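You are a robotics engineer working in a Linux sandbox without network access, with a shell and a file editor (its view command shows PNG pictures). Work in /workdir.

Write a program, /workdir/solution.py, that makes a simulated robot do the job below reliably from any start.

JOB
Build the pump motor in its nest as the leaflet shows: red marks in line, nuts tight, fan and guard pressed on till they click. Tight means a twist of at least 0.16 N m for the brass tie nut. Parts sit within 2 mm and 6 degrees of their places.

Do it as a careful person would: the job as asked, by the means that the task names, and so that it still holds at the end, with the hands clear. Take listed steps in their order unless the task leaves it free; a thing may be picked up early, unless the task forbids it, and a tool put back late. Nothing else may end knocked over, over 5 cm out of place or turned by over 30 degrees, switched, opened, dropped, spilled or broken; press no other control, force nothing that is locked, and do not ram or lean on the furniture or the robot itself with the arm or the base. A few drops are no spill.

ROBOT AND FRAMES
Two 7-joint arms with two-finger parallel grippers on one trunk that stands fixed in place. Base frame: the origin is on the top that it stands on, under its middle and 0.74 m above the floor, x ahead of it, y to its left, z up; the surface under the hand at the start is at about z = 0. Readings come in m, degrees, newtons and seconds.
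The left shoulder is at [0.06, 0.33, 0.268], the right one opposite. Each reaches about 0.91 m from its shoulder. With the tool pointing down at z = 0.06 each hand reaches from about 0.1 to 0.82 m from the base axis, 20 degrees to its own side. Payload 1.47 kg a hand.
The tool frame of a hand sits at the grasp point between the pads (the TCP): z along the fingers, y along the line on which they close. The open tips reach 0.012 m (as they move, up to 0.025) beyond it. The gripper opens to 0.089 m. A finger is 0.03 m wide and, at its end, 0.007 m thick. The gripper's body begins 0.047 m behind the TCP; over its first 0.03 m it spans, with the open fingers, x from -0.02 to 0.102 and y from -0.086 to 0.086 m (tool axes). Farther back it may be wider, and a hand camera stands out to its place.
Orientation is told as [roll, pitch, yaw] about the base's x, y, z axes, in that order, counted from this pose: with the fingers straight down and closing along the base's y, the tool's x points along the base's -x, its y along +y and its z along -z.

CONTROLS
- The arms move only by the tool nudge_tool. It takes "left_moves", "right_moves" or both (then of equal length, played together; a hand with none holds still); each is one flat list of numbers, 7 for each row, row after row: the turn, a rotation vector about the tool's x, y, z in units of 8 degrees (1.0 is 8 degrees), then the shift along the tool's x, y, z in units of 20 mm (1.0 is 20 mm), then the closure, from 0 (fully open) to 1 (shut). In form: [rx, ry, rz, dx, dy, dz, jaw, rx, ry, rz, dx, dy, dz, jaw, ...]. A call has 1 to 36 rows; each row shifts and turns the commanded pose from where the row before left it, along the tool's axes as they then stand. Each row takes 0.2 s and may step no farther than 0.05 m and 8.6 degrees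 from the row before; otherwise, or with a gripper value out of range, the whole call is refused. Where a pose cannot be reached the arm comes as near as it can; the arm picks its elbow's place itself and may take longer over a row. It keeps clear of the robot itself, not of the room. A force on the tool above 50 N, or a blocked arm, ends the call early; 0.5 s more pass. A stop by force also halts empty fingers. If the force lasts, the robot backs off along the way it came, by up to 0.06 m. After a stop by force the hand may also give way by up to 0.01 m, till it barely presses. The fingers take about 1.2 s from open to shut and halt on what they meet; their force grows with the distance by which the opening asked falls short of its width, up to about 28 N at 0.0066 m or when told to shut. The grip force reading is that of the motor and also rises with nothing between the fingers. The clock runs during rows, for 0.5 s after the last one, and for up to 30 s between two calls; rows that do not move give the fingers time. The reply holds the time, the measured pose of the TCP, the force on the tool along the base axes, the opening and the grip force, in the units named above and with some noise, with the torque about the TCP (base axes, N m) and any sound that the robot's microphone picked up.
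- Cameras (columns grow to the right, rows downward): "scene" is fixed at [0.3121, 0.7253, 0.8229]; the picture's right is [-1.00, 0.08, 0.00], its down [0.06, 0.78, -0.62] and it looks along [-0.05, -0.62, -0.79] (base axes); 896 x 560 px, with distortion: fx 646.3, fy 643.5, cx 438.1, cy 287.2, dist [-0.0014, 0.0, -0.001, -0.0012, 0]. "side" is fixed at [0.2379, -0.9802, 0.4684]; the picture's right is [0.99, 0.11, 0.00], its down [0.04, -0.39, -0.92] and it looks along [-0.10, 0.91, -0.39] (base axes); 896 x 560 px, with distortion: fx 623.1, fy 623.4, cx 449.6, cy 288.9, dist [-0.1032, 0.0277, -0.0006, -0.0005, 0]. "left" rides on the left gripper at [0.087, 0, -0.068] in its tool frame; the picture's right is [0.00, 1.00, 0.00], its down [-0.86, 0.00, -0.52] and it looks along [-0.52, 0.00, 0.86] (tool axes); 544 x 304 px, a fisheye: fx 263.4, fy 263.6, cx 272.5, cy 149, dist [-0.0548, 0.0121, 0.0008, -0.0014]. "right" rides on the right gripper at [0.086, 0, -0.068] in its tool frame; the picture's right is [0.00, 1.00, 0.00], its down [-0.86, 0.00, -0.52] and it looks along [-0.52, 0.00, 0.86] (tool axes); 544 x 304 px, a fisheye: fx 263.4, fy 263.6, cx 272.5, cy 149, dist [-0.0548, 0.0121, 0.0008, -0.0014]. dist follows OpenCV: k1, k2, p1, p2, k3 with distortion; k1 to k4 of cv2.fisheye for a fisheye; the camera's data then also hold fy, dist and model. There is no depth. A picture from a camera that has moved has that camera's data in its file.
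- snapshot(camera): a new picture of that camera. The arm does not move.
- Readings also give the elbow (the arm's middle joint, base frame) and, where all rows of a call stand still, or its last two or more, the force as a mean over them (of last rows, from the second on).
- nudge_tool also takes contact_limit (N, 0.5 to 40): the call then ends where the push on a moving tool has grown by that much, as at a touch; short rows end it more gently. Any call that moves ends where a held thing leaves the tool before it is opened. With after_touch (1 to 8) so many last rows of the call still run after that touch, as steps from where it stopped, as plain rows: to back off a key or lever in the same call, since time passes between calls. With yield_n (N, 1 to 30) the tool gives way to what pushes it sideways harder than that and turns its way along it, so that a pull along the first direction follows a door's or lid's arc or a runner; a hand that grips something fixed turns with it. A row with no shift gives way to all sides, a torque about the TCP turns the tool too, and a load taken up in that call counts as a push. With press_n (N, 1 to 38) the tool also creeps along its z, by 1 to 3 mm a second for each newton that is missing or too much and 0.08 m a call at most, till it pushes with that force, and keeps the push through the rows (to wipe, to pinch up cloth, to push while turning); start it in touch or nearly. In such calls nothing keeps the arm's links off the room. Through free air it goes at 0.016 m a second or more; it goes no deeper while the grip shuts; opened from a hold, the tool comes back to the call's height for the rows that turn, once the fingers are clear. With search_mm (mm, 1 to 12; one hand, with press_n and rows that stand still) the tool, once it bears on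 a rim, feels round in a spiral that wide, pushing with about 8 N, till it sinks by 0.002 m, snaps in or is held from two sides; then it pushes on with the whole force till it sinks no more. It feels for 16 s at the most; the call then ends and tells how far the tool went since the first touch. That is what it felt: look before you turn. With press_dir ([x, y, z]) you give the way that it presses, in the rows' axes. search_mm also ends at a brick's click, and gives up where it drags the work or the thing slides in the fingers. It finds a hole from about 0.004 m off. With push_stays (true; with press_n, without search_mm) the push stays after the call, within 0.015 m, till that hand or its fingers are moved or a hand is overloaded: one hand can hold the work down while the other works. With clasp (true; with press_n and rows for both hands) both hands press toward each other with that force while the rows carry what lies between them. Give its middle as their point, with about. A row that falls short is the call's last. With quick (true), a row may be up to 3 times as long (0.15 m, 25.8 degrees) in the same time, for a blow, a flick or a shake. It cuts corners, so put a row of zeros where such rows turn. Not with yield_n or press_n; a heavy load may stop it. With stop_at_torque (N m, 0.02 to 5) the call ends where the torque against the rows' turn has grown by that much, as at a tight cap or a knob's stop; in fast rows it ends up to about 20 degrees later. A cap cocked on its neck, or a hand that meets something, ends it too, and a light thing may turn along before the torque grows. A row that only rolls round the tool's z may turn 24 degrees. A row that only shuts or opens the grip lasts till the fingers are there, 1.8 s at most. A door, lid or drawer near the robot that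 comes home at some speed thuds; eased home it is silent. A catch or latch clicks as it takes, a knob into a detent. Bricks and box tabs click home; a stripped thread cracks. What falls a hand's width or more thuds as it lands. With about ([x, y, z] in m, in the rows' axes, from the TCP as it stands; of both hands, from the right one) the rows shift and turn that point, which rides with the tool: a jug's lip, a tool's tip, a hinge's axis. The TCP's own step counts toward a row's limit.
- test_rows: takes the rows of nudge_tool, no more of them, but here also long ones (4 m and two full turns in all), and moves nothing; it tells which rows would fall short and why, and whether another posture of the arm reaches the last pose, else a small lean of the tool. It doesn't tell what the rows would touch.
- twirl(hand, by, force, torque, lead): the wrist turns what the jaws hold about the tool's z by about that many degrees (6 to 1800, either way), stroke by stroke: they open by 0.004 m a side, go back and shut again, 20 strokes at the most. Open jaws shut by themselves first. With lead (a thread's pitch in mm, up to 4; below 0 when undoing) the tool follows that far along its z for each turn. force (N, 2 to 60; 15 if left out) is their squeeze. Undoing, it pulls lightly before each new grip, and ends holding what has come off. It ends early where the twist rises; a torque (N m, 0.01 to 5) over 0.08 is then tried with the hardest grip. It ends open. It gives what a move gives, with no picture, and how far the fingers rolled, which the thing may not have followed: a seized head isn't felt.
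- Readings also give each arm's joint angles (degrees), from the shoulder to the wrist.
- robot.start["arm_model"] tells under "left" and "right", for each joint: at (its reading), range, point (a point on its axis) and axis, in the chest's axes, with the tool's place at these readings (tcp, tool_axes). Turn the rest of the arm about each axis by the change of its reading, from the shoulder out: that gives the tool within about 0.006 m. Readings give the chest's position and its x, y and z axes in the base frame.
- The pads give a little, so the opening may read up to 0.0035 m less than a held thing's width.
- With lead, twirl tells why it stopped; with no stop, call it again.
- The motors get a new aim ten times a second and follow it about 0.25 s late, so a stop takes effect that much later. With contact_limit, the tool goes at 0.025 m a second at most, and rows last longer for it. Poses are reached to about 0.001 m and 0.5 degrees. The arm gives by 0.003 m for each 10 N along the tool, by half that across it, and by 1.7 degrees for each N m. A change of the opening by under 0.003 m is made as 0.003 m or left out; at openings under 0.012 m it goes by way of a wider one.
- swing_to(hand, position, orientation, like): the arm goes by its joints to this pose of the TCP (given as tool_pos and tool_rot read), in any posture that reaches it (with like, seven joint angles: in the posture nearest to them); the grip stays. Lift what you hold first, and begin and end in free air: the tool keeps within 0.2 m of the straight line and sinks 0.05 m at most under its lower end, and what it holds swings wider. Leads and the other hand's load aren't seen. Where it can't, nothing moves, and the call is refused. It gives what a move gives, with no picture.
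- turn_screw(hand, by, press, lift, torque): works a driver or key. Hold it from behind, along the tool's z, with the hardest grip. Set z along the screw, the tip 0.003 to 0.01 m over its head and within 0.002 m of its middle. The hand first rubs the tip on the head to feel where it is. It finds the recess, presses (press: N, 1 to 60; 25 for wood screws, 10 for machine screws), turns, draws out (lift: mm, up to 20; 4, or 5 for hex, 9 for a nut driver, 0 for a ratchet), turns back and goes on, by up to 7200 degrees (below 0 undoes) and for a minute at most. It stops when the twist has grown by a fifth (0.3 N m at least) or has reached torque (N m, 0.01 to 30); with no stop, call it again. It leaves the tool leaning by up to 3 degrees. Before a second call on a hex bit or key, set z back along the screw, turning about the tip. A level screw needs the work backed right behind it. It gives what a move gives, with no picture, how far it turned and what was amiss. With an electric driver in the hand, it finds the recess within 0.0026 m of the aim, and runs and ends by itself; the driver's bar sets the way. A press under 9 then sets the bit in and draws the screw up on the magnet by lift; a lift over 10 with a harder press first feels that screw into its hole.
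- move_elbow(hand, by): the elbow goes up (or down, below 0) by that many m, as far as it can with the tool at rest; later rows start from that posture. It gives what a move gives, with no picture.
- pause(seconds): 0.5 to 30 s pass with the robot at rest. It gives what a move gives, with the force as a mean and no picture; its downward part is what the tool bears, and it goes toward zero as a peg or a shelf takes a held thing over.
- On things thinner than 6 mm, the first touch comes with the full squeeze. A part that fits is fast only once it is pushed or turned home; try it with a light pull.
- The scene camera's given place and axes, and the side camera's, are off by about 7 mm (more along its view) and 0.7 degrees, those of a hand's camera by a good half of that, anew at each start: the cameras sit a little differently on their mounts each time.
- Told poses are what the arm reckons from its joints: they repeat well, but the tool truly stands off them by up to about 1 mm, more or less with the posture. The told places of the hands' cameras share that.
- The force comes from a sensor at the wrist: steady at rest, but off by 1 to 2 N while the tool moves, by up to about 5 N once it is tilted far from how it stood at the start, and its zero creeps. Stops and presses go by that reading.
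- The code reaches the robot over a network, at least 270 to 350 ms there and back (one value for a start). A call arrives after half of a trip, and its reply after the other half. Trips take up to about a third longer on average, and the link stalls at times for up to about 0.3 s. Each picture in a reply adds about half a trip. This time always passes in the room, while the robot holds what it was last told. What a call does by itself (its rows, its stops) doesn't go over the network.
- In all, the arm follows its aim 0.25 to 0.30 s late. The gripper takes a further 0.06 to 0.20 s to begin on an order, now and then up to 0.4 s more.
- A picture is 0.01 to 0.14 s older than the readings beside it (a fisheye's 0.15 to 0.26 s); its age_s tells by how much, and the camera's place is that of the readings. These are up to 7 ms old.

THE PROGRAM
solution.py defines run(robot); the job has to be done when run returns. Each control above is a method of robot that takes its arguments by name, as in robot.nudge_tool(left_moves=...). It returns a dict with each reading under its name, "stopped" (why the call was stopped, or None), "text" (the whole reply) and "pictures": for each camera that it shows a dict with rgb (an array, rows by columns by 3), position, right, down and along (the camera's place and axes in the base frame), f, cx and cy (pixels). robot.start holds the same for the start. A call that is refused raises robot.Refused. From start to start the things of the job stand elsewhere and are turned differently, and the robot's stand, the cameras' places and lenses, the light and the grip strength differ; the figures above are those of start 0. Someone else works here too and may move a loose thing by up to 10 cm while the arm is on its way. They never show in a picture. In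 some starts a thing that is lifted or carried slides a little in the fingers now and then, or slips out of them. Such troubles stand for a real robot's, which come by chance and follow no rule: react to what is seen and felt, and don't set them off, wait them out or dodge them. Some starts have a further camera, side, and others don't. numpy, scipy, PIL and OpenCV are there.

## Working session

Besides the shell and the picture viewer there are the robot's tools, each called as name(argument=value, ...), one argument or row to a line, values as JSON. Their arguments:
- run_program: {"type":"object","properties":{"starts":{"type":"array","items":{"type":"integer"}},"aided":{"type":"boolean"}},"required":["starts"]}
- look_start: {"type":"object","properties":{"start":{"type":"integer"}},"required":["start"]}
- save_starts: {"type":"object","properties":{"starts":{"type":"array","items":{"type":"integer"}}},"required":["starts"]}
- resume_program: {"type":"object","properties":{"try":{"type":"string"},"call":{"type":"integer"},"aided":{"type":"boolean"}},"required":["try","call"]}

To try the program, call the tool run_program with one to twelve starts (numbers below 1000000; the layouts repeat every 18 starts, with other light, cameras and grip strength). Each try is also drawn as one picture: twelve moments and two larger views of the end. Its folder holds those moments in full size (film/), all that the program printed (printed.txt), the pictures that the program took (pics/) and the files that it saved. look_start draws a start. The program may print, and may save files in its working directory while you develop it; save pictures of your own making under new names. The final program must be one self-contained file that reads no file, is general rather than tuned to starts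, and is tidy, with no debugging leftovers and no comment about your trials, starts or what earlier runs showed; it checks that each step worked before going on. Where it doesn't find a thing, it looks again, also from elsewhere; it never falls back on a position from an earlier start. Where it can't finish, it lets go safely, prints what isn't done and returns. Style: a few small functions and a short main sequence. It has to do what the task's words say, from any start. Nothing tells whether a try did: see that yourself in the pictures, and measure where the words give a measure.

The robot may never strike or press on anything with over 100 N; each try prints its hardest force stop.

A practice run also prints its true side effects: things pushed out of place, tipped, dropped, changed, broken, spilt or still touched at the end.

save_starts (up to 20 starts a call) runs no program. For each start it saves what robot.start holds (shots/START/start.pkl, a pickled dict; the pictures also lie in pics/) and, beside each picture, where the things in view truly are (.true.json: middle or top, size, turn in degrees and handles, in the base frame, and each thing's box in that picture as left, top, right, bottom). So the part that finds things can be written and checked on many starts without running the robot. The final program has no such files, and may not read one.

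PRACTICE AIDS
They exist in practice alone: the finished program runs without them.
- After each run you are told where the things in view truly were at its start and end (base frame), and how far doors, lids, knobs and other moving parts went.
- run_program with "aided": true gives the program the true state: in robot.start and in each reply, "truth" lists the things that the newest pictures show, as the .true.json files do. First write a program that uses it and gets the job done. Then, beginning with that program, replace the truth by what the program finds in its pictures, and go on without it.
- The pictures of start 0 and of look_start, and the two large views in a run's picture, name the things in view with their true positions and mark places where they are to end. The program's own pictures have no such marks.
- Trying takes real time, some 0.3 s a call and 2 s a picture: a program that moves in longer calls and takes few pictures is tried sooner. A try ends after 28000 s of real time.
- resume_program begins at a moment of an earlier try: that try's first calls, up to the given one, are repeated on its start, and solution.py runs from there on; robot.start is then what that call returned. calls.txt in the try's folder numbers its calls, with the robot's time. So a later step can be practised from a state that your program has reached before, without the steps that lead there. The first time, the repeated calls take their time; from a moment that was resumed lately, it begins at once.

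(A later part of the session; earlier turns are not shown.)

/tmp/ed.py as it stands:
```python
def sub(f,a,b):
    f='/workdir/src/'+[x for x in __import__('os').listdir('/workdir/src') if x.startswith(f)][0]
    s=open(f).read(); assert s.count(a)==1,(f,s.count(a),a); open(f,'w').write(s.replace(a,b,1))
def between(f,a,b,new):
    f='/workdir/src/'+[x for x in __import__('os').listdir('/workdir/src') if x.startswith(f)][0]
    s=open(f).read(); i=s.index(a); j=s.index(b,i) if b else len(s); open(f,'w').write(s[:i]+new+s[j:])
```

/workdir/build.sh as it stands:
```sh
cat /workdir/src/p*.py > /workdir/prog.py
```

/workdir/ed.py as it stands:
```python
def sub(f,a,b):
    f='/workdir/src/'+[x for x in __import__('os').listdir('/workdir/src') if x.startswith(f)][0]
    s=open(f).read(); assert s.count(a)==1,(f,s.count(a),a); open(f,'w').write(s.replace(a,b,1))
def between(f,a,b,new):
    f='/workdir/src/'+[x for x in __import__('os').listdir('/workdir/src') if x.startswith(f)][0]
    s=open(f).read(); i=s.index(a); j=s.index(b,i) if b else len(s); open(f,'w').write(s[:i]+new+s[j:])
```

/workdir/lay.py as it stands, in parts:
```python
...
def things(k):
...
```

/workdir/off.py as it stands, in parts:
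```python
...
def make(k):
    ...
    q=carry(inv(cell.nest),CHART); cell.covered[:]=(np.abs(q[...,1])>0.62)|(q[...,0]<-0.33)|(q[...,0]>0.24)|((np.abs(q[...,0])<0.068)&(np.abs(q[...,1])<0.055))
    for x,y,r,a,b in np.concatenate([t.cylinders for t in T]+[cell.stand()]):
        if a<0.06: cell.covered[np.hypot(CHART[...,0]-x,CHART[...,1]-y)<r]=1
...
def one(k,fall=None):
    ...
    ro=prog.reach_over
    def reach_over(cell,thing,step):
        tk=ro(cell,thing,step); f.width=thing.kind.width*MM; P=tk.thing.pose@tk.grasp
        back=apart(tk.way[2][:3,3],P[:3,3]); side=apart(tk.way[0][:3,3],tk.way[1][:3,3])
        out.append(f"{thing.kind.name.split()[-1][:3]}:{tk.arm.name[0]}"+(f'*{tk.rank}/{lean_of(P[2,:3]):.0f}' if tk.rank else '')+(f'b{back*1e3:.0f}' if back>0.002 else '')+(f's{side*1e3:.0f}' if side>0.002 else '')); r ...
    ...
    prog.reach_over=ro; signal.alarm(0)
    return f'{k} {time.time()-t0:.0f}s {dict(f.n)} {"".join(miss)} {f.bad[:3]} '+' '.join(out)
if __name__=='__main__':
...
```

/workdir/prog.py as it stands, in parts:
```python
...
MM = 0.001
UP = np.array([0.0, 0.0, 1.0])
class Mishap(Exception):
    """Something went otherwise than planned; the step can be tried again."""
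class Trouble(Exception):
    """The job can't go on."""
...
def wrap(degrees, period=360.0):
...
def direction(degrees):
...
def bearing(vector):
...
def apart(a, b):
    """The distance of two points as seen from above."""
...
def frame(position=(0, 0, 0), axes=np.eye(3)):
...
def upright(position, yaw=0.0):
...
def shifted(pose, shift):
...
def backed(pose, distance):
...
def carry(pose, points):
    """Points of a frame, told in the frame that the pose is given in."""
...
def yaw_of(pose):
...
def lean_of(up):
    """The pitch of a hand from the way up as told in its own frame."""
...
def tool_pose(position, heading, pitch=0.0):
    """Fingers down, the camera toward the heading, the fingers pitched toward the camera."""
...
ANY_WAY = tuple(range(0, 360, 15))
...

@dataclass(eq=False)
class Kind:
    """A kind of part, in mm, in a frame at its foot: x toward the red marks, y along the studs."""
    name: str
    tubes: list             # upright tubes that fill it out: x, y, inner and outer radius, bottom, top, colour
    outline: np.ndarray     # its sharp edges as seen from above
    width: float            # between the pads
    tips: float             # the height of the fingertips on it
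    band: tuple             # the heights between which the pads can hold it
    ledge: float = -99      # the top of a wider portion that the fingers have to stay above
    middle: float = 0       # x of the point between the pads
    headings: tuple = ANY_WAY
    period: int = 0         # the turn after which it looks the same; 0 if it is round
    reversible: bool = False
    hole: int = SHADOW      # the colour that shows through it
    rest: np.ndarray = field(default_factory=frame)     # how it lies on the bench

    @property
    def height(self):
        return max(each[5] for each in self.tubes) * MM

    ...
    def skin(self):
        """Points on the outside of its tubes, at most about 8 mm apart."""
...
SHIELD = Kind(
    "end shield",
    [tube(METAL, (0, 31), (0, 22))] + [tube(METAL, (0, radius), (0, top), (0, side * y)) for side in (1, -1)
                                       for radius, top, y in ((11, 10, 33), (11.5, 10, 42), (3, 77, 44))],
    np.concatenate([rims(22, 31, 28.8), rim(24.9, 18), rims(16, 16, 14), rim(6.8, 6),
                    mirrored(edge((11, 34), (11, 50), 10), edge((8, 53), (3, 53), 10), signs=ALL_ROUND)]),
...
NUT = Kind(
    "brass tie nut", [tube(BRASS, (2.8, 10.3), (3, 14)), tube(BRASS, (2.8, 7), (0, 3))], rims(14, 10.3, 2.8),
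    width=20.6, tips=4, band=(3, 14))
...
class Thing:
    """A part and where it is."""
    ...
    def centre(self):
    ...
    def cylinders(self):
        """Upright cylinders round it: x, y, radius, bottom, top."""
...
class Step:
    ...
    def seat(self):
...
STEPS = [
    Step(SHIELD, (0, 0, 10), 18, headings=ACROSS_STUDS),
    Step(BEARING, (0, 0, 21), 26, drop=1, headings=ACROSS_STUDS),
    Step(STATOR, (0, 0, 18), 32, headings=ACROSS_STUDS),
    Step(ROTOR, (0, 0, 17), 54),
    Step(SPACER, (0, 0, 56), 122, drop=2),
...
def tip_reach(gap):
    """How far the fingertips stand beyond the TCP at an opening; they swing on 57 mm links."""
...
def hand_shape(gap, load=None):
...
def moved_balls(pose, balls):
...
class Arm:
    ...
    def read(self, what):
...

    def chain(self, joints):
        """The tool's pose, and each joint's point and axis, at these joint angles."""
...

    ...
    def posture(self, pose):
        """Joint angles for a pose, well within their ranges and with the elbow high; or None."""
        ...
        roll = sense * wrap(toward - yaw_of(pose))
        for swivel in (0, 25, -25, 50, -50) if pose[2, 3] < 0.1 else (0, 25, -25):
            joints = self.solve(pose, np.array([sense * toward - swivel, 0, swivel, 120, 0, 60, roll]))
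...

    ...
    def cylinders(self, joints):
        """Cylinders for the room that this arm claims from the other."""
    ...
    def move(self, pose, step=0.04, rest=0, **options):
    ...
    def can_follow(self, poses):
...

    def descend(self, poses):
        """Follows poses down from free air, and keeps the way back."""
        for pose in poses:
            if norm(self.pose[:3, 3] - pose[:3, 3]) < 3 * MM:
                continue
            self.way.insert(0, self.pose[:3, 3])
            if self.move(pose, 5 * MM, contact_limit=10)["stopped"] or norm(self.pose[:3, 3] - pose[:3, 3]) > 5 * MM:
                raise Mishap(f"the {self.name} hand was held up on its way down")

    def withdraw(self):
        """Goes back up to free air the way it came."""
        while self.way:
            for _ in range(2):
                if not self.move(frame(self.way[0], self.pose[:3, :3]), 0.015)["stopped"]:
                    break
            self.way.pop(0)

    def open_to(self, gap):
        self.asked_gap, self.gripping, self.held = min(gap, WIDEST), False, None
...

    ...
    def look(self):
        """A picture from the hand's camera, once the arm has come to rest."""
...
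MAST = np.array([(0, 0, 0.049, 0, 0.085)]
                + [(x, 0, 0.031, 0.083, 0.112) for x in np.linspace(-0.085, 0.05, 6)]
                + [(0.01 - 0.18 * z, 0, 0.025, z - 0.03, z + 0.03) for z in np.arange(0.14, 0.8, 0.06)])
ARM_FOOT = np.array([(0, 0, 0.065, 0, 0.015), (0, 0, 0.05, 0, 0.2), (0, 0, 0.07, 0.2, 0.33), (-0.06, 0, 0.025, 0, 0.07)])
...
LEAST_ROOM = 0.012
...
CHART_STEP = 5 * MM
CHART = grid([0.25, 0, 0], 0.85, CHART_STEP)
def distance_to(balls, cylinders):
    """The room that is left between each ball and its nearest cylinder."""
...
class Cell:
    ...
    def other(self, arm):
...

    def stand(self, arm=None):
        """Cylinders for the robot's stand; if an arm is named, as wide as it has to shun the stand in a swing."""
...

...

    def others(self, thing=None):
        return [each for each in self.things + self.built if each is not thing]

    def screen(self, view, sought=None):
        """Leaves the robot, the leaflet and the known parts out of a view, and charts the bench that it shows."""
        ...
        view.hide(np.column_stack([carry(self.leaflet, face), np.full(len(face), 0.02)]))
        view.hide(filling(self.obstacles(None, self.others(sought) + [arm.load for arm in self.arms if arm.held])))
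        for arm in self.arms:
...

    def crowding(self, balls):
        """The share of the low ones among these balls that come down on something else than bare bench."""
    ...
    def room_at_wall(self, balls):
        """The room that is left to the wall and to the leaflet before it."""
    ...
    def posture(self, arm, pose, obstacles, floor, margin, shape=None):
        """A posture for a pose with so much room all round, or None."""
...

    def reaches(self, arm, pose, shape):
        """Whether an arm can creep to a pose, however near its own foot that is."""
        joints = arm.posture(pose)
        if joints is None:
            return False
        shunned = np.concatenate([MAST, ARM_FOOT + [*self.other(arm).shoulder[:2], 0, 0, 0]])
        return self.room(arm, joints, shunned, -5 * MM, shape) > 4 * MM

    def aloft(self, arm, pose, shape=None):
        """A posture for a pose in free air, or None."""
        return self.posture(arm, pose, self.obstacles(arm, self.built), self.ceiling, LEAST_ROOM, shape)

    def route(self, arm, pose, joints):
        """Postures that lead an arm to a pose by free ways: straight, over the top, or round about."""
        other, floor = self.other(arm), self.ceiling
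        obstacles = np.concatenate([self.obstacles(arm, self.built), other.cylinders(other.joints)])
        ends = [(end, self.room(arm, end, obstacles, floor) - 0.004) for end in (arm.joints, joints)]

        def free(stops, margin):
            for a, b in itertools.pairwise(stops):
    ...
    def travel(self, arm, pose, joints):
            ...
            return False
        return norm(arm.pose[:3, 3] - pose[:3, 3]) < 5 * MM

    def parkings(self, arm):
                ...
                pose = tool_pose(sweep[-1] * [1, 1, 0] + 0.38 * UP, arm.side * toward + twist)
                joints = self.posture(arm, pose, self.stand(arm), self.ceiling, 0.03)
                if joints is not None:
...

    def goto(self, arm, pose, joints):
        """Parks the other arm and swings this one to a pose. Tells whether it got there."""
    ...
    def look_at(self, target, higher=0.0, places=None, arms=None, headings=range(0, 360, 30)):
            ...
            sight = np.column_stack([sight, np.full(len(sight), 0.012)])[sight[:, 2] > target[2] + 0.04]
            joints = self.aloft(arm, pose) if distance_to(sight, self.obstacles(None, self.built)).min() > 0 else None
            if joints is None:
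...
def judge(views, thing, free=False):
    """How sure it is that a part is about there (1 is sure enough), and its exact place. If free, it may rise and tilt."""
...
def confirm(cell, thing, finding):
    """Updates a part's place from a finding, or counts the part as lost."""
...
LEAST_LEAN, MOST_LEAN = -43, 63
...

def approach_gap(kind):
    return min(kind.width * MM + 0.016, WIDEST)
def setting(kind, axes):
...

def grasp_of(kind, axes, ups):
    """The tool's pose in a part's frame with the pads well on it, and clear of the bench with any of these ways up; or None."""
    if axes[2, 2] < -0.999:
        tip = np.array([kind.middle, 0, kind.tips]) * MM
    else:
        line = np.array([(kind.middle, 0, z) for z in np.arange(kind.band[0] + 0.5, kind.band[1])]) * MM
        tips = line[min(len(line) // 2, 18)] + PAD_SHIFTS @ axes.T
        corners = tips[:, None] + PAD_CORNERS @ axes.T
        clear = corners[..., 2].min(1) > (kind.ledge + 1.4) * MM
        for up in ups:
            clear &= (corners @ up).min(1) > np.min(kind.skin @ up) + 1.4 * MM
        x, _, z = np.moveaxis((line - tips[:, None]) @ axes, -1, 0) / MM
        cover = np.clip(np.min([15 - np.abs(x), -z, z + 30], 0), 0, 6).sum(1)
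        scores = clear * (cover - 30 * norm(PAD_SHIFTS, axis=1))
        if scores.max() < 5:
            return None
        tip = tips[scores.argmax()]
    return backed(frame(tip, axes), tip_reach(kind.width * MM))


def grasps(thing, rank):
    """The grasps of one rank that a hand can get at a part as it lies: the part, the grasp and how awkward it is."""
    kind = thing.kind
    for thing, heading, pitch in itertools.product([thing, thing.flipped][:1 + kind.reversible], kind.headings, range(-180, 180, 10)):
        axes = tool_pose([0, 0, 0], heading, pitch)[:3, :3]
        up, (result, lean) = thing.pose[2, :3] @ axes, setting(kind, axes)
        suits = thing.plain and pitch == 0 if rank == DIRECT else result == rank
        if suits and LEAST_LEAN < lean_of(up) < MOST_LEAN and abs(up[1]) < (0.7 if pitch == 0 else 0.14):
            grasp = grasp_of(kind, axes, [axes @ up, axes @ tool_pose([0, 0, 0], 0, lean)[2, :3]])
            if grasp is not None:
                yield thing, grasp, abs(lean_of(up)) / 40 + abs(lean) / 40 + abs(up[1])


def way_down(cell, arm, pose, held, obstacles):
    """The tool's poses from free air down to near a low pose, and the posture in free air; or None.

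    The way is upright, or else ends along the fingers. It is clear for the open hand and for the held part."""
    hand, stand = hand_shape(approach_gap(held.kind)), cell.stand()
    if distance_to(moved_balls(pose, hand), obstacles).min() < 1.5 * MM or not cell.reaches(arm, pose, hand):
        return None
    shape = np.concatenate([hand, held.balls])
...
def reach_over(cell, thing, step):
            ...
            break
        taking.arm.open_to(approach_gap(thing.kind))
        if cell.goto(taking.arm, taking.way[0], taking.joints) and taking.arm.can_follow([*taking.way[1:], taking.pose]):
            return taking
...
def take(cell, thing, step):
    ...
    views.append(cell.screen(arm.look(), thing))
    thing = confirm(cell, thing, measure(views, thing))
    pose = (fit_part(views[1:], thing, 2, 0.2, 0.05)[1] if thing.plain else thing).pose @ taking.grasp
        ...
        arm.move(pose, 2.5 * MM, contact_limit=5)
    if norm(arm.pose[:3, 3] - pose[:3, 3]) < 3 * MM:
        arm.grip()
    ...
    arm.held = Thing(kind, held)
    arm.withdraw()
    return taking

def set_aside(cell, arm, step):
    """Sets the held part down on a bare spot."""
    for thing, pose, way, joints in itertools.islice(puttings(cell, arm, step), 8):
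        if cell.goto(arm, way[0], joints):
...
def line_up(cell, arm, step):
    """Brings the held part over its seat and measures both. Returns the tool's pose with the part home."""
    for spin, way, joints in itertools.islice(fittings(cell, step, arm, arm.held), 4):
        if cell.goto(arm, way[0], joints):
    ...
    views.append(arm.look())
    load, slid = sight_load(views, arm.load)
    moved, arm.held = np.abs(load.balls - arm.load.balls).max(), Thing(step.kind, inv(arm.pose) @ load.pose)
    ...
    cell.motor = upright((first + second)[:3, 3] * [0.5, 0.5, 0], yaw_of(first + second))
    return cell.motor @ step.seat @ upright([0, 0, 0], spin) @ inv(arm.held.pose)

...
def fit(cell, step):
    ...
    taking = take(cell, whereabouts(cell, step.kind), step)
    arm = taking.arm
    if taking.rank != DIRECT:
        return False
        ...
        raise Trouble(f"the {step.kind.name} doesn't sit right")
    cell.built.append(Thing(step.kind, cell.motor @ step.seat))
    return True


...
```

```bash
cd /workdir; grep -n "obstacles(\|stand(" src/* | cut -c1-190; python - <<'EOF'
from ed import *
between('p5','    def stand(','    def others(','''    def obstacles(self, things=(), arm=None, own=0.015, other=0.04):
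        """Cylinders for the robot's stand and some things. For an arm, its own foot and the other are so much wider."""
        feet = [ARM_FOOT + [*each.shoulder[:2], (own if each is arm else other) * bool(arm), 0, 0] for each in self.arms]
        return np.concatenate([MAST] + feet + [thing.cylinders for thing in things])

''')
sub('p5','self.obstacles(None, self.others(sought) +','self.obstacles(self.others(sought) +')
between('p5','    def reaches(','    def route(','''    def reaches(self, arm, pose, shape):
        """Whether an arm can creep to a pose, however near its own foot that is."""
        return self.posture(arm, pose, self.obstacles((), arm, -0.035, 0), -5 * MM, 4 * MM, shape) is not None

    def aloft(self, arm, pose, shape=None):
        """A posture for a pose in free air, or None."""
        return self.posture(arm, pose, self.obstacles(self.built, arm), self.ceiling, LEAST_ROOM, shape)

    def gateway(self, arm, pose, shape):
        """A pose that an arm can swing to, level with a given one and near it, and its posture; or None."""
        post = min(self.obstacles(), key=lambda cylinder: apart(cylinder, pose[:3, 3]) - cylinder[2])
        for aside, askew in [(0, 0), *itertools.product((0.04, 0.08, 0.12), (0, 40, -40))]:
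            gate = shifted(pose, aside * direction(bearing(pose[:2, 3] - post[:2]) + askew))
            joints = self.aloft(arm, gate, shape)
            if joints is not None:
                return gate, joints
        return None

''')
sub('p5','self.obstacles(arm, self.built), other.cyl','self.obstacles(self.built, arm), other.cyl')
sub('p5','self.stand(arm), self.ceiling, 0.03','self.obstacles((), arm), self.ceiling, 0.03')
sub('p5','self.obstacles(None, self.built)','self.obstacles(self.built)')
between('p7','@dataclass\nclass Taking','def approach_gap','''@dataclass
class Way:
    """A way for an arm: a swing to a gate in free air, then straight moves through some poses toward a goal."""
    arm: Arm
    gate: np.ndarray
    joints: np.ndarray
    poses: list
    goal: np.ndarray


@dataclass
class Taking:
    """A way to take a part."""
    way: Way
    thing: Thing
    grasp: np.ndarray       # the tool's pose in the part's frame
    rank: int


''')
between('p7','def grasp_of(',None,'''def grasp_of(kind, axes, ups):
    """The tool's pose in a part's frame with the pads well on it, and clear of the bench with any of these ways up; or None."""
    reach = tip_reach(kind.width * MM)
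    if axes[2, 2] < -0.999:
        return backed(frame(np.array([kind.middle, 0, kind.tips]) * MM, axes), reach)
    line = np.array([(kind.middle, 0, z) for z in np.arange(kind.band[0] + 0.5, kind.band[1])]) * MM
    tips = line[min(len(line) // 2, 18)] + PAD_SHIFTS @ axes.T
    corners = tips[:, None] + PAD_CORNERS @ axes.T
    clear = corners[..., 2].min(1) > (kind.ledge + 1.4) * MM
    for up in ups:
        clear &= (corners @ up).min(1) > np.min(kind.skin @ up) + 1.4 * MM
    x, _, z = np.moveaxis((line - tips[:, None]) @ axes, -1, 0) / MM
    cover = np.clip(np.min([15 - np.abs(x), -z, z + 30], 0), 0, 6).sum(1)
    scores, hand, solid = clear * (cover - 30 * norm(PAD_SHIFTS, axis=1)), hand_shape(approach_gap(kind)), Thing(kind, frame())
    for index in np.argsort(-scores)[:np.sum(scores > max(5, 0.6 * scores.max()))]:
        grasp = backed(frame(tips[index], axes), reach)
        if distance_to(moved_balls(grasp, hand[hand[:, 3] > 0.01]), solid.cylinders).min() > 1.5 * MM:
            return grasp
    return None


def grasps(thing, rank):
    """The grasps of one rank that a hand can get at a part as it lies: the part, the grasp and how awkward it is."""
    kind = thing.kind
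    pitches = range(-180, 180, 10 if kind.headings is ANY_WAY else 5)
    for thing, heading, pitch in itertools.product([thing, thing.flipped][:1 + kind.reversible], kind.headings, pitches):
        axes = tool_pose([0, 0, 0], heading, pitch)[:3, :3]
        up, (result, lean) = thing.pose[2, :3] @ axes, setting(kind, axes)
        suits = thing.plain and pitch == 0 if rank == DIRECT else result == rank
        if suits and LEAST_LEAN < lean_of(up) < MOST_LEAN and abs(up[1]) < (0.7 if pitch == 0 else 0.14):
            grasp = grasp_of(kind, axes, [axes @ up, axes @ tool_pose([0, 0, 0], 0, lean)[2, :3]])
            if grasp is not None:
                yield thing, grasp, abs(lean_of(up)) / 40 + abs(lean) / 40 + abs(up[1])


def way_down(cell, arm, goal, held, obstacles):
    """The way down to a low pose, clear for the open hand and for the held part; or None.

    It is upright, or else ends along the fingers. Its poses are one high up and one from where the camera shows the part."""
    hand, stand = hand_shape(approach_gap(held.kind)), cell.obstacles()
    if distance_to(moved_balls(goal, hand), obstacles).min() < 1.5 * MM or not cell.reaches(arm, goal, hand):
        return None
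    shape = np.concatenate([hand, held.balls])
    over = np.max(carry(goal, held.balls[:, :3])[:, 2]) + 0.03 - carry(goal, [0, 0, 0.025])[2]
    for bend in [shifted(goal, over * UP)] + [shifted(backed(goal, back), 4 * MM * UP) for back in (0.05, 0.09, 0.14)]:
        balls = moved_balls(bend, shape)
        high = shifted(bend, max(cell.ceiling + 0.02 - np.min(balls[:, 2] - balls[:, 3]), 0.04) * UP)
        poses = np.concatenate([np.linspace(goal, bend, 8)[1:], np.linspace(bend, high, 8)[1:]])
        free = all(distance_to(moved_balls(pose, balls), solids).min() > 1.5 * MM
                   for pose in poses for balls, solids in ((hand, obstacles), (held.balls, stand)))
        gateway = free and cell.reaches(arm, bend, hand) and cell.reaches(arm, high, hand) and cell.gateway(arm, high, shape)
        if gateway:
            return Way(arm, *gateway, [high, bend], goal)
    return None


def fittings(cell, step, arm, held):
    """Ways to bring a held part home, best first. Their poses are beside the seat, high over it, and just over the motor."""
    obstacles = cell.obstacles([thing for thing in cell.things if thing.kind is not step.kind], arm, other=0.008)
    grasp, hand = inv(held.pose), hand_shape(step.kind.width * MM + 0.006)
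    bottom = step.seat[2, 3] + step.kind.skin[:, 2].min()
    low = max([thing.cylinders[:, 4].max() for thing in cell.built], default=0.02) + 0.022 - bottom
    spins = [spin for spin in range(0, 360, step.kind.period or 15)
             if np.abs(wrap(yaw_of(grasp) + spin - np.array(step.headings))).min() < 7.6]
    outward = bearing(cell.motor[:3, 3] - arm.shoulder) - yaw_of(cell.motor) - yaw_of(grasp)
    for spin in sorted(spins, key=lambda spin: abs(wrap(spin - outward))):
        home = cell.motor @ step.seat @ upright([0, 0, 0], spin) @ grasp
        high = shifted(home, max(low, cell.ceiling + 0.02 - bottom) * UP)
        poses = [high @ frame([-0.045, 0, 0]), high, shifted(home, low * UP)]
        strokes = [home @ upright([0, 0, 0], twist) for twist in (-95, -50, 50, 95) if step.kind is NUT]
        free = (all(distance_to(moved_balls(pose, hand), obstacles).min() > 4 * MM for pose in strokes)
                and all(cell.posture(arm, pose, obstacles, 0, 4 * MM, hand) is not None for pose in [home, *poses[:2]]))
        gateway = free and cell.gateway(arm, poses[0], hand_shape(step.kind.width * MM, held))
        if gateway:
            yield Way(arm, *gateway, poses, home)


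def takings(cell, thing, step, worst=BY_LAYING):
    """Ways to take a part, best first. Grasps like those that have failed come late."""
    obstacles, hand, fits = cell.obstacles(cell.others(thing)), hand_shape(approach_gap(thing.kind)), {}
    for rank in range(worst + 1):
        options = []
        for (posed, grasp, awkward), arm in itertools.product(grasps(thing, rank), cell.arms):
            pose = posed.pose @ grasp
            place = pose[:3, 3]
            unlike = min((np.abs(pose - each).sum() for by, each in cell.spoilt
                          if by is arm and apart(place, each[:3, 3]) < 0.03), default=2)
            cost = (awkward + 8 * cell.crowding(moved_balls(pose, hand)) + 0.3 * arm.parked - min(unlike, 2)
                    + abs(wrap(yaw_of(pose) - bearing(place - arm.shoulder))) / 360 + 3 * abs(apart(place, arm.shoulder) - 0.4))
            options += [(cost, arm, posed, grasp)] * bool(unlike > 0.1)
        for _, arm, posed, grasp in sorted(options, key=lambda option: option[0]):
            held, key = Thing(thing.kind, inv(grasp)), (arm, round(yaw_of(grasp)) * bool(thing.kind.period))
            if rank == DIRECT and key not in fits:
                fits[key] = any(fittings(cell, step, arm, held))
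            way = (rank > DIRECT or fits[key]) and way_down(cell, arm, posed.pose @ grasp, held, obstacles)
            if way:
                yield Taking(way, posed, grasp, rank)


def bare_spots(cell, kind):
    """Places on the bench with room for a part and the fingers."""
    room = ndimage.distance_transform_edt(cell.covered < 0.5) * CHART_STEP
    spots = CHART[::6, ::6][room[::6, ::6] > kind.radius + 0.032]
    return spots[distance_to(np.c_[spots + 0.01 * UP, 0 * spots[:, 0]], cell.obstacles(cell.others())) > kind.radius + 0.035]


def puttings(cell, arm, step):
    """Ways to set the held part down so that it is better to take, each with the part as it will then lie."""
    held, obstacles = arm.held, cell.obstacles(cell.others())
    rank, lean = setting(held.kind, held.pose[:3, :3].T)
    if rank is None:
        rank, lean = BY_LAYING, 0

    def remoteness(spot):
        return (abs(apart(spot, arm.shoulder) - 0.4 - 0.2 * np.sin(np.radians(lean)))
                + abs(apart(spot, cell.other(arm).shoulder) - 0.4) + 0.3 * apart(spot, cell.nest[:3, 3]))

    spots, misses = sorted(bare_spots(cell, held.kind), key=remoteness)[:100], 0
    for choosy, spot, twist in itertools.product((True, False), spots, (0, 90, -90, 45, -45, 150, -150)):
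        pose = tool_pose([0, 0, 0], bearing(spot - arm.shoulder) + twist, lean)
        thing = Thing(held.kind, pose @ held.pose)
        pose = shifted(pose, spot - [*thing.centre[:2], thing.balls[:, 2].min()])
        thing = Thing(held.kind, pose @ held.pose)
        if choosy and misses > 60 or cell.crowding(moved_balls(pose, hand_shape(approach_gap(held.kind), held))):
            continue
        way = way_down(cell, arm, pose, held, obstacles)
        if way and choosy and not any(takings(cell, thing.levelled if rank == BY_STANDING else thing, step, rank - 1)):
            misses += 1
        elif way:
            yield way, thing
''')
between('p8','def reach_over(','    thing = confirm(cell, thing, measure','''def enter(cell, way):
    """Brings a hand to the first pose of a way, if it can follow all of it."""
    if not (cell.goto(way.arm, way.gate, way.joints) and way.arm.can_follow([*way.poses, way.goal])):
        return False
    way.arm.descend(way.poses[:1])
    return True


def reach_over(cell, thing, step):
    """Brings an open hand high over a part."""
    for _ in range(12):
        taking = next(takings(cell, thing, step), None)
        if taking is None:
            break
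        taking.way.arm.open_to(approach_gap(thing.kind))
        if enter(cell, taking.way):
            return taking
        cell.spoilt.append((taking.way.arm, taking.way.goal))
    raise Trouble(f"no hand can get at the {thing.kind.name}")


def take(cell, thing, step):
    """Grips a part and lifts it."""
    taking = reach_over(cell, thing, step)
    arm, kind, planned, bend = taking.way.arm, thing.kind, taking.way.goal, taking.way.poses[-1]
    views = [cell.screen(arm.look(), thing)]
    thing = confirm(cell, thing, judge(views, taking.thing))
    arm.descend([bend])
    views.append(cell.screen(arm.look(), thing))
''')
between('p8','    for thing, pose, way, joints in itertools.islice(puttings','    arm.open_to(approach_gap(thing.kind))\n    if thing.plain','''    for way, thing in itertools.islice(puttings(cell, arm, step), 8):
        arm.withdraw()
        if enter(cell, way):
            cell.screen(arm.look())
            if cell.crowding(thing.balls) == 0:
                break
    else:
        raise Trouble(f"there is no bare spot for the {arm.held.kind.name}")
    arm.descend([way.poses[-1], shifted(way.goal, 0.014 * UP)])
    for _ in range(2):
        if arm.pose[2, 3] > way.goal[2, 3] + 2.5 * MM:
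            arm.move(shifted(way.goal, -5 * MM * UP), 0.8 * MM, contact_limit=3)
''')
between('p8','    for spin, way, joints in itertools.islice(fittings','    load, slid','''    way = next((way for way in itertools.islice(fittings(cell, step, arm, arm.held), 4) if enter(cell, way)), None)
    if way is None:
        raise Mishap(f"the {arm.name} hand can't bring the {step.kind.name} over the motor")
    place, views = inv(cell.motor) @ way.goal @ arm.held.pose, [arm.look()]
    arm.descend(way.poses[1:])
    views.append(arm.look())
''')
sub('p8','return cell.motor @ step.seat @ upright([0, 0, 0], spin) @ inv(arm.held.pose)','return cell.motor @ place @ inv(arm.held.pose)')
sub('p8','    arm = taking.arm\n','    arm = taking.way.arm\n')
sub('p8','''    arm.withdraw()
    if not seated''','''    arm.withdraw(but=1)
    if not seated''')
sub('p8','''    cell.built.append(Thing(step.kind, cell.motor @ step.seat))
''','''    cell.built.append(Thing(step.kind, cell.motor @ step.seat))
    arm.withdraw()
''')
between('p4','    def descend(','    def open_to(','''    def descend(self, poses):
        """Follows poses down from free air, and keeps the way back."""
        for pose in poses:
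            self.way.insert(0, self.pose[:3, 3])
            stopped = self.off(pose) > 2 * MM and self.move(pose, 5 * MM, contact_limit=10)["stopped"]
            if stopped or self.off(pose) > 5 * MM:
                raise Mishap(f"the {self.name} hand was held up on its way down")

    def withdraw(self, but=0):
        """Goes back up to free air the way it came, but for its last so many legs."""
        while len(self.way) > but:
            pose = frame(self.way[0], self.pose[:3, :3])
            for _ in range(2):
                if self.off(pose) < 2 * MM or not self.move(pose, 0.015)["stopped"]:
                    break
            self.way.pop(0)

''')
sub('p4','''    def chain(self''','''    def off(self, pose):
        return norm(self.pose[:3, 3] - pose[:3, 3])

    def chain(self''')
sub('p5','norm(arm.pose[:3, 3] - pose[:3, 3]) < 5 * MM','arm.off(pose) < 5 * MM')
sub('p8','norm(arm.pose[:3, 3] - pose[:3, 3]) < 3 * MM','arm.off(pose) < 3 * MM')
s=open('off.py').read()
s=s.replace("cell.stand()","cell.obstacles()").replace("tk.way[2]","tk.way.poses[1]").replace("tk.way[0][:3,3],tk.way[1]","tk.way.gate[:3,3],tk.way.poses[0]").replace("tk.arm","tk.way.arm").replace("{f.bad[:3]}","bad{len(f.bad)}")
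open('off.py','w').write(s)
EOF
sh build.sh; time OMP_NUM_THREADS=1 python off.py 2>&1 | cut -c1-400
```

```text
src/p5_cell.py:58:    def stand(self, arm=None):
src/p5_cell.py:63:    def obstacles(self, arm, things):
src/p5_cell.py:64:        return np.concatenate([self.stand(arm)] + [thing.cylinders for thing in things])
src/p5_cell.py:75:        view.hide(filling(self.obstacles(None, self.others(sought) + [arm.load for arm in self.arms if arm.held])))
src/p5_cell.py:122:        return self.posture(arm, pose, self.obstacles(arm, self.built), self.ceiling, LEAST_ROOM, shape)
src/p5_cell.py:127:        obstacles = np.concatenate([self.obstacles(arm, self.built), other.cylinders(other.joints)])
src/p5_cell.py:187:                joints = self.posture(arm, pose, self.stand(arm), self.ceiling, 0.03)
src/p5_cell.py:220:            joints = self.aloft(arm, pose) if distance_to(sight, self.obstacles(None, self.built)).min() > 0 else None
src/p7_plan.py:75:    hand, stand = hand_shape(approach_gap(held.kind)), cell.stand()
src/p7_plan.py:100:    grasp, obstacles = inv(held.pose), cell.obstacles(arm, [thing for thing in cell.things if thing.kind is not step.kind])
src/p7_plan.py:118:    obstacles, hand, fits = cell.obstacles(None, cell.others(thing)), hand_shape(approach_gap(thing.kind)), {}
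src/p7_plan.py:145:    return spots[distance_to(np.c_[spots + 0.01 * UP, 0 * spots[:, 0]], cell.obstacles(None, cell.others())) > kind.radius + 0.035]
src/p7_plan.py:150:    held, obstacles = arm.held, cell.obstacles(None, cell.others())
0 9s {'swing': 145, 'nudge': 291} || bad0 shi:l bea:l sta:l rot:l spa:l*1/-30 spa:l cra:r nut:l nut:l*1/-20b31s120 nut:l bea:rs40 ecc:r*1/-10 ecc:r bea:l rod:r*1/-35 rod:r col:r fan:r gua:rs80
1 7s {'swing': 132, 'nudge': 263} |X| bad0 shi:l bea:l sta:r*1/0 sta:l rot:l*1/10b9s80 rot:l spa:rs40 cra:l nut:r nut:r bea:r ecc:r bea:r rod:r col:r fan:l gua:l
2 17s {'swing': 159, 'nudge': 306} || bad0 shi:l*1/-15 shi:rs40 bea:l*1/0 bea:r sta:r rot:l*1/0 rot:l spa:l cra:r*1/-20s40 cra:r nut:r nut:r bea:r*1/10b9s80 bea:r ecc:r bea:r rod:l col:r fan:l gua:l
3 12s {'swing': 148, 'nudge': 332} X|| bad0 shi:l*1/0 shi:r bea:l*1/0 bea:r sta:l*1/0 sta:r rot:l spa:l cra:r nut:r*1/-10b24s40 nut:r nut:l*1/-40s40 nut:r bea:l ecc:r*1/10s80 ecc:r bea:l*1/-20 bea:l rod:ls40 col:l fan:l gua:l
4 11s {'swing': 185, 'nudge': 280} || bad0 ecc:l*1/-4 shi:l bea:l sta:rs40 rot:l spa:l*1/-30s40 spa:l cra:l nut:r nut:r bea:l ecc:l bea:l rod:r col:l*1/-10s80 col:l fan:l gua:rs40
5 13s {'swing': 161, 'nudge': 304} || bad0 shi:l*1/0 shi:r bea:l*1/0 bea:r sta:l*1/0 sta:r rot:l spa:l cra:l*1/-15 cra:r nut:r nut:l*1/0s80 nut:r bea:l ecc:ls80 bea:rs40 rod:r col:l fan:l gua:l
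6 7s {'swing': 138, 'nudge': 265} || bad0 shi:r bea:r sta:r rot:r spa:l cra:l*1/-5s40 cra:l nut:r nut:r bea:r ecc:r*1/-20 ecc:l bea:ls40 rod:r col:ls40 fan:l gua:l
7 9s {'swing': 144, 'nudge': 304} || bad0 ecc:r*1/-36 shi:l bea:l*1/10s40 bea:l sta:l rot:l*1/10b9 rot:l spa:r*1/-10 spa:r cra:r nut:ls40 nut:r bea:r ecc:r bea:r rod:r col:l*1/-20b17s80 col:l fan:l gua:l
8 7s {'swing': 135, 'nudge': 291} || bad0 shi:r*1/0s40 shi:l bea:l sta:l rot:l spa:l cra:r*1/-5 cra:r nut:r nut:l*1/10b24s80 nut:l bea:l ecc:r bea:l rod:r col:r*1/-10 col:r fan:rs40 gua:l
9 8s {'swing': 135, 'nudge': 263} |X| bad0 shi:r bea:r*1/10b16s80 bea:r sta:l rot:l spa:l cra:l nut:r nut:r bea:l*1/-20 bea:l ecc:l bea:l rod:r col:r fan:rs40 gua:r
10 10s {'swing': 140, 'nudge': 268} || bad0 shi:l bea:l sta:l rot:l spa:r*1/-20s40 spa:r cra:r nut:r nut:r bea:ls40 ecc:r bea:ls40 rod:r col:r fan:l*1/40s40 fan:r gua:r
11 13s {'swing': 202, 'nudge': 377} X|XX| bad0 shi:l*1/-20 shi:r bea:r sta:l*1/-10 sta:r rot:l*1/0 rot:r spa:l*1/-30 spa:r cra:r nut:r nut:r*1/-20b31s80 nut:r bea:l*1/0 bea:r ecc:r*1/-2 ecc:r bea:r rod:l*1/0 rod:r col:r fan:l*1/0 fan:r gua:r*1/10s40 gua:r
12 7s {'swing': 136, 'nudge': 261} |X| bad0 shi:l bea:l sta:r*1/10b9s80 sta:l rot:l spa:l cra:r*1/-15 cra:r nut:l nut:r bea:r ecc:r bea:r rod:r col:r fan:r gua:r
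13 14s {'swing': 163, 'nudge': 302} || bad0 shi:l*1/0 shi:r bea:r sta:l*1/0 sta:r rot:r spa:r*1/20s80 spa:r cra:r nut:rs80 nut:r bea:l ecc:l*1/20 ecc:l bea:l*1/-40b58 bea:r rod:r col:l fan:l gua:l
14 5s {'swing': 79} X|X| bad0 TROUBLE no hand can get at the end shield
15 41s {'swing': 135, 'nudge': 231} XX|X| bad0 shi:l bea:r*1/0 bea:l sta:l rot:l spa:r*1/0 spa:l cra:r*1/0 cra:l nut:r nut:r*1/-30s40 nut:r*1/0 nut:r*1/0 nut:r*1/0 nut:r*1/0 nut:r*1/0 TROUBLE TIMEOUT in persist>free_hands>set_aside>puttings>takings>fittings><genexpr>>distance_to
16 16s {'swing': 171, 'nudge': 309} || bad0 ecc:l*1/0 shi:l bea:l*1/-10 bea:l sta:r*1/0s40 sta:l rot:r*1/10s40 rot:l spa:l*1/20b48s40 spa:l cra:r nut:r nut:r bea:r ecc:r bea:r rod:r col:r fan:ls80 gua:ls40
17 7s {'swing': 139, 'nudge': 265} || bad0 shi:r*1/-15b23 shi:r bea:r sta:r rot:r spa:r cra:ls40 nut:ls40 nut:l bea:rs80 ecc:r*1/-10 ecc:l bea:r rod:r col:r fan:l gua:l
real	1m53.511s
user	3m32.949s
sys	0m0.503s
```

```bash
cd /workdir; cat > /tmp/t3.py <<'EOF'
import sys; sys.path.insert(0,'/workdir')
from off import *
f,cell,T=make(14); cell.motor=cell.nest@upright([0,0,0],-90); L,R=cell.arms
th=[t for t in T if t.kind is SHIELD][0]; hand=hand_shape(approach_gap(SHIELD)); obs=cell.obstacles([t for t in T if t is not th])
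for posed,g,aw in grasps(th,1):
    P=posed.pose@g
    j=L.posture(P)
    print(round(yaw_of(P)),round(lean_of(P[2,:3])),(g[:3,3]*1e3).round(0),round(distance_to(moved_balls(P,hand),obs).min()*1e3),None if j is None else j.round(), cell.reaches(L,P,hand), way_down(cell,L,P,Thing(SHIELD,inv(g)),obs) is not None)
f,cell,T=make(15); cell.motor=cell.nest@upright([0,0,0],-90); L,R=cell.arms
cell.built=[Thing(s.kind,cell.motor@s.seat) for s in STEPS[:7]]; step=STEPS[7]; obs=cell.obstacles([],L,other=0.008); hand=hand_shape(0.027)
print(cell.motor@step.seat)
for h in range(0,360,30):
    home=tool_pose((cell.motor@step.seat)[:3,3]+0.028*UP,h); high=shifted(home,0.04*UP); side=high@frame([-0.045,0,0])
    print(h,[round(distance_to(moved_balls(home@upright([0,0,0],t),hand),obs).min()*1e3) for t in(-95,-50,50,95)],[None if L.posture(p) is None else round(cell.room(L,L.posture(p),obs,0,hand)*1e3) for p in (home,high,side)],cell.gateway(L,side,hand) is not None)
EOF
OMP_NUM_THREADS=1 python /tmp/t3.py
```

```text
-85 -20 [-0. -6. 27.] -48 None False False
-85 -15 [-0. -3. 25.] -35 None False False
-85 -10 [-0. -6. 24.] -15 None False False
-85 -5 [-0. -1. 23.] -14 None False False
-85 0 [ 0.  0. 32.] -11 None False False
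-85 5 [ 0.  1. 23.] -7 None False False
-85 10 [ 0.  6. 24.] -5 None False False
-85 15 [ 0.  3. 25.] 4 None False False
-85 20 [ 0.  6. 27.] 9 [-127.  -30.   25.  180.   11.   48.  159.] False False
95 -20 [ 0.  6. 27.] 35 [-110.  -28.    0.  180.   -7.   47.   -9.] False False
95 -15 [ 0.  3. 25.] 38 None False False
95 -10 [ 0.  6. 24.] 32 None False False
95 -5 [ 0.  1. 23.] 29 None False False
95 0 [ 0.  0. 32.] 15 None False False
95 5 [-0. -1. 23.] -2 None False False
95 10 [-0. -6. 24.] -15 None False False
95 15 [-0. -3. 25.] -35 None False False
95 20 [-0. -6. 27.] -48 None False False
[[ 0.     1.     0.     0.166]
 [-1.     0.     0.    -0.215]
 [ 0.     0.     1.     0.079]
 [ 0.     0.     0.     1.   ]]
0 [29, 13, 24, 7] [29, 29, 0] True
30 [24, 24, 25, 25] [16, 16, -22] True
60 [24, 26, 27, 24] [15, 15, -26] True
90 [13, 23, 14, 28] [30, 30, -3] True
120 [-8, 27, 19, 18] [24, 21, 12] True
150 [-8, -5, 27, 14] [24, 20, 41] True
180 [21, -10, 24, 27] [20, 18, 33] True
210 [24, 1, 25, 25] [-8, -22, 17] True
240 [24, 26, 6, 24] [-8, -26, 16] True
270 [30, 23, -9, 27] [13, 11, 30] True
300 [15, 27, -7, -8] [24, 21, 45] True
330 [17, 21, 27, -9] [24, 20, 15] True
```

```bash
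cd /workdir; cat > /tmp/t3.py <<'EOF'
import sys; sys.path.insert(0,'/workdir')
from off import *
f,cell,T=make(14); cell.motor=cell.nest@upright([0,0,0],-90); L,R=cell.arms
th=[t for t in T if t.kind is SHIELD][0]; hand=hand_shape(approach_gap(SHIELD)); obs=cell.obstacles((),L,-0.035,0)
for posed,g,aw in grasps(th,1):
    P=posed.pose@g
    j=L.posture(P)
    if j is not None:
        h,l=L.balls(j,hand); print(distance_to(h,obs).min(),distance_to(l,obs),cell.room_at_wall(np.concatenate([h,l])),(h[:,2]-h[:,3]).min(),l)
EOF
OMP_NUM_THREADS=1 python /tmp/t3.py
```

```text
0.04390318855475414 [-0.0355  0.0613  0.1623  0.0644 -0.0129  0.038 ] 0.2873288735729921 0.0073123845240533475 [[0.0867 0.3069 0.3595 0.065 ]
 [0.1133 0.2838 0.4513 0.065 ]
 [0.1406 0.26   0.5458 0.065 ]
 [0.1034 0.3274 0.4592 0.065 ]
 [0.0662 0.3948 0.3725 0.065 ]
 [0.0278 0.4642 0.2832 0.065 ]]
0.07002966992606578 [-0.0336  0.0624  0.1632  0.0683 -0.0134  0.0374] 0.2873224132175912 0.007262117990278195 [[0.0704 0.3017 0.3614 0.065 ]
 [0.0805 0.2735 0.4549 0.065 ]
 [0.091  0.2444 0.5513 0.065 ]
 [0.0654 0.3153 0.4633 0.065 ]
 [0.0399 0.3862 0.3752 0.065 ]
 [0.0136 0.4593 0.2845 0.065 ]]
```

```bash
cd /workdir; python - <<'EOF'
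from ed import *
sub('p4','(0, 25, -25, 50, -50) if pose[2, 3] < 0.1 else (0, 25, -25)','(0, 25, -25)')
sub('p5','''        return self.posture(arm, pose, self.obstacles((), arm, -0.035, 0), -5 * MM, 4 * MM, shape) is not None
''','''        shunned = np.concatenate([MAST, ARM_FOOT + [*self.other(arm).shoulder[:2], 0, 0, 0]])
        return self.posture(arm, pose, shunned, -5 * MM, 4 * MM, shape) is not None
''')
sub('p5','''    def obstacles(self, things=(), arm=None, own=0.015, other=0.04):
        """Cylinders for the robot's stand and some things. For an arm, its own foot and the other are so much wider."""
        feet = [ARM_FOOT + [*each.shoulder[:2], (own if each is arm else other) * bool(arm), 0, 0] for each in self.arms]
''','''    def obstacles(self, things=(), arm=None, berth=0.04):
        """Cylinders for the robot's stand and some things. An arm keeps off its own foot, and gives the other a berth."""
        feet = [ARM_FOOT + [*each.shoulder[:2], (0.015 if each is arm else berth) * bool(arm), 0, 0] for each in self.arms]
''')
sub('p7','arm, other=0.008)','arm, berth=0.008)')
sub('p7','''    for spin in sorted(spins, key=lambda spin: abs(wrap(spin - outward))):
''','''    for aside, spin in itertools.product((0.045, 0.02), sorted(spins, key=lambda spin: abs(wrap(spin - outward)))):
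''')
sub('p7','frame([-0.045, 0, 0])','frame([-aside, 0, 0])')
EOF
sh build.sh; time OMP_NUM_THREADS=1 python off.py 2>&1 | cut -c1-400
```

```text
0 8s {'swing': 141, 'nudge': 280} || bad0 shi:l bea:l sta:l rot:l spa:l*1/-30 spa:l cra:r nut:l nut:l*1/-20b31s120 nut:l bea:rs40 ecc:r bea:l rod:r*1/-25s40 rod:r col:r fan:r gua:rs80
1 8s {'swing': 132, 'nudge': 263} |X| bad0 shi:l bea:l sta:r*1/0 sta:l rot:l*1/10b9s80 rot:l spa:rs40 cra:l nut:r nut:r bea:r ecc:r bea:r rod:r col:r fan:l gua:l
2 18s {'swing': 161, 'nudge': 306} || bad0 shi:l*1/-10 shi:rs40 bea:l*1/0 bea:r sta:r rot:l*1/0 rot:l spa:l cra:r*1/-20s40 cra:r nut:r nut:r bea:r*1/10b9s80 bea:r ecc:r bea:r rod:l col:r fan:l gua:l
3 13s {'swing': 147, 'nudge': 334} X|| bad2 shi:l*1/0 shi:r bea:l*1/0 bea:r sta:l*1/0 sta:r rot:l spa:l cra:r nut:r*1/-10b24s40 nut:r nut:l*1/-30s40 nut:r bea:l ecc:r*1/10s80 ecc:r bea:l*1/-10s40 bea:l rod:ls40 col:l fan:l gua:l
4 11s {'swing': 185, 'nudge': 280} || bad0 ecc:l*1/-4 shi:l bea:l sta:rs40 rot:l spa:l*1/-30s40 spa:l cra:l nut:r nut:r bea:l ecc:l bea:l rod:r col:l*1/-10s80 col:l fan:l gua:rs40
5 13s {'swing': 161, 'nudge': 304} || bad0 shi:l*1/0 shi:r bea:l*1/0 bea:r sta:l*1/0 sta:r rot:l spa:l cra:l*1/-10 cra:r nut:r nut:l*1/0s80 nut:r bea:l ecc:ls80 bea:rs40 rod:r col:l fan:l gua:l
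6 7s {'swing': 134, 'nudge': 267} || bad0 shi:r bea:r sta:r rot:r spa:l cra:l*1/-5s40 cra:l nut:r nut:r bea:r ecc:r*1/-10s40 ecc:r bea:ls40 rod:r col:ls40 fan:l gua:l
7 9s {'swing': 141, 'nudge': 289} || bad2 ecc:r*1/-36 shi:l bea:l*1/-10 bea:l sta:l rot:l*1/10b9 rot:l spa:l cra:r nut:ls40 nut:r bea:r ecc:r bea:r rod:r col:l*1/-20b17s80 col:l fan:l gua:l
8 7s {'swing': 130, 'nudge': 267} || bad0 shi:r*1/0s40 shi:l bea:l sta:l rot:l spa:l cra:r nut:r nut:l*1/10b24s80 nut:l bea:l ecc:r bea:l rod:r col:rs40 fan:rs40 gua:l
9 8s {'swing': 137, 'nudge': 263} |X| bad0 shi:r bea:r*1/10b16s80 bea:r sta:l rot:l spa:l cra:l nut:r nut:r bea:l*1/-10 bea:l ecc:l bea:l rod:r col:r fan:rs40 gua:r
10 11s {'swing': 140, 'nudge': 268} || bad0 shi:l bea:l sta:l rot:l spa:r*1/-20s40 spa:r cra:r nut:r nut:r bea:ls40 ecc:r bea:ls40 rod:r col:r fan:l*1/40s40 fan:r gua:r
11 14s {'swing': 201, 'nudge': 379} X|XX| bad2 shi:l*1/-15 shi:r bea:r sta:l*1/0 sta:r rot:l*1/0 rot:r spa:l*1/-20 spa:r cra:r nut:r nut:r*1/-20b31s80 nut:r bea:l*1/0 bea:r ecc:r*1/10s40 ecc:r bea:r rod:l*1/0 rod:r col:r fan:l*1/0 fan:r gua:r*1/10s40 gua:r
12 7s {'swing': 136, 'nudge': 261} |X| bad0 shi:l bea:l sta:r*1/10b9s80 sta:l rot:l spa:l cra:r*1/-10 cra:r nut:l nut:r bea:r ecc:r bea:r rod:r col:r fan:r gua:r
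13 14s {'swing': 160, 'nudge': 289} || bad0 shi:l*1/0 shi:r bea:r sta:l*1/0 sta:r rot:r spa:r*1/20s80 spa:r cra:r nut:rs80 nut:r bea:l ecc:l bea:l*1/-40b58 bea:r rod:r col:l fan:l gua:l
14 10s {'swing': 177, 'nudge': 318} X|X| bad0 shi:l*1/-20s40 shi:r bea:l*1/-40b32 bea:r sta:r*1/10b16s80 sta:r rot:r spa:l*1/0 spa:r cra:l*1/0 cra:r nut:rs120 nut:r bea:r ecc:r bea:r rod:rs40 col:r fan:rs40 gua:l
15 12s {'swing': 170, 'nudge': 342} XX|X| bad0 shi:l bea:l sta:l rot:l spa:l cra:r*1/0 cra:l nut:r nut:r*1/-30s40 nut:l bea:l*1/-10s80 bea:l ecc:ls80 bea:l rod:r*1/-0 rod:l col:l*1/10s80 col:l fan:r*1/-10 fan:l gua:r*1/-10b9s80 gua:r
16 16s {'swing': 171, 'nudge': 309} || bad0 ecc:l*1/0 shi:l bea:l*1/-10 bea:l sta:r*1/0s40 sta:l rot:r*1/10s40 rot:l spa:l*1/20b48s40 spa:l cra:r nut:r nut:r bea:r ecc:r bea:r rod:r col:r fan:ls80 gua:ls40
17 6s {'swing': 126, 'nudge': 252} || bad0 shi:r*1/-15b23 shi:r bea:r sta:r rot:r spa:r cra:ls40 nut:ls40 nut:l bea:rs80 ecc:r bea:r rod:r col:r fan:l gua:l
real	1m37.179s
user	3m9.114s
sys	0m0.701s
```

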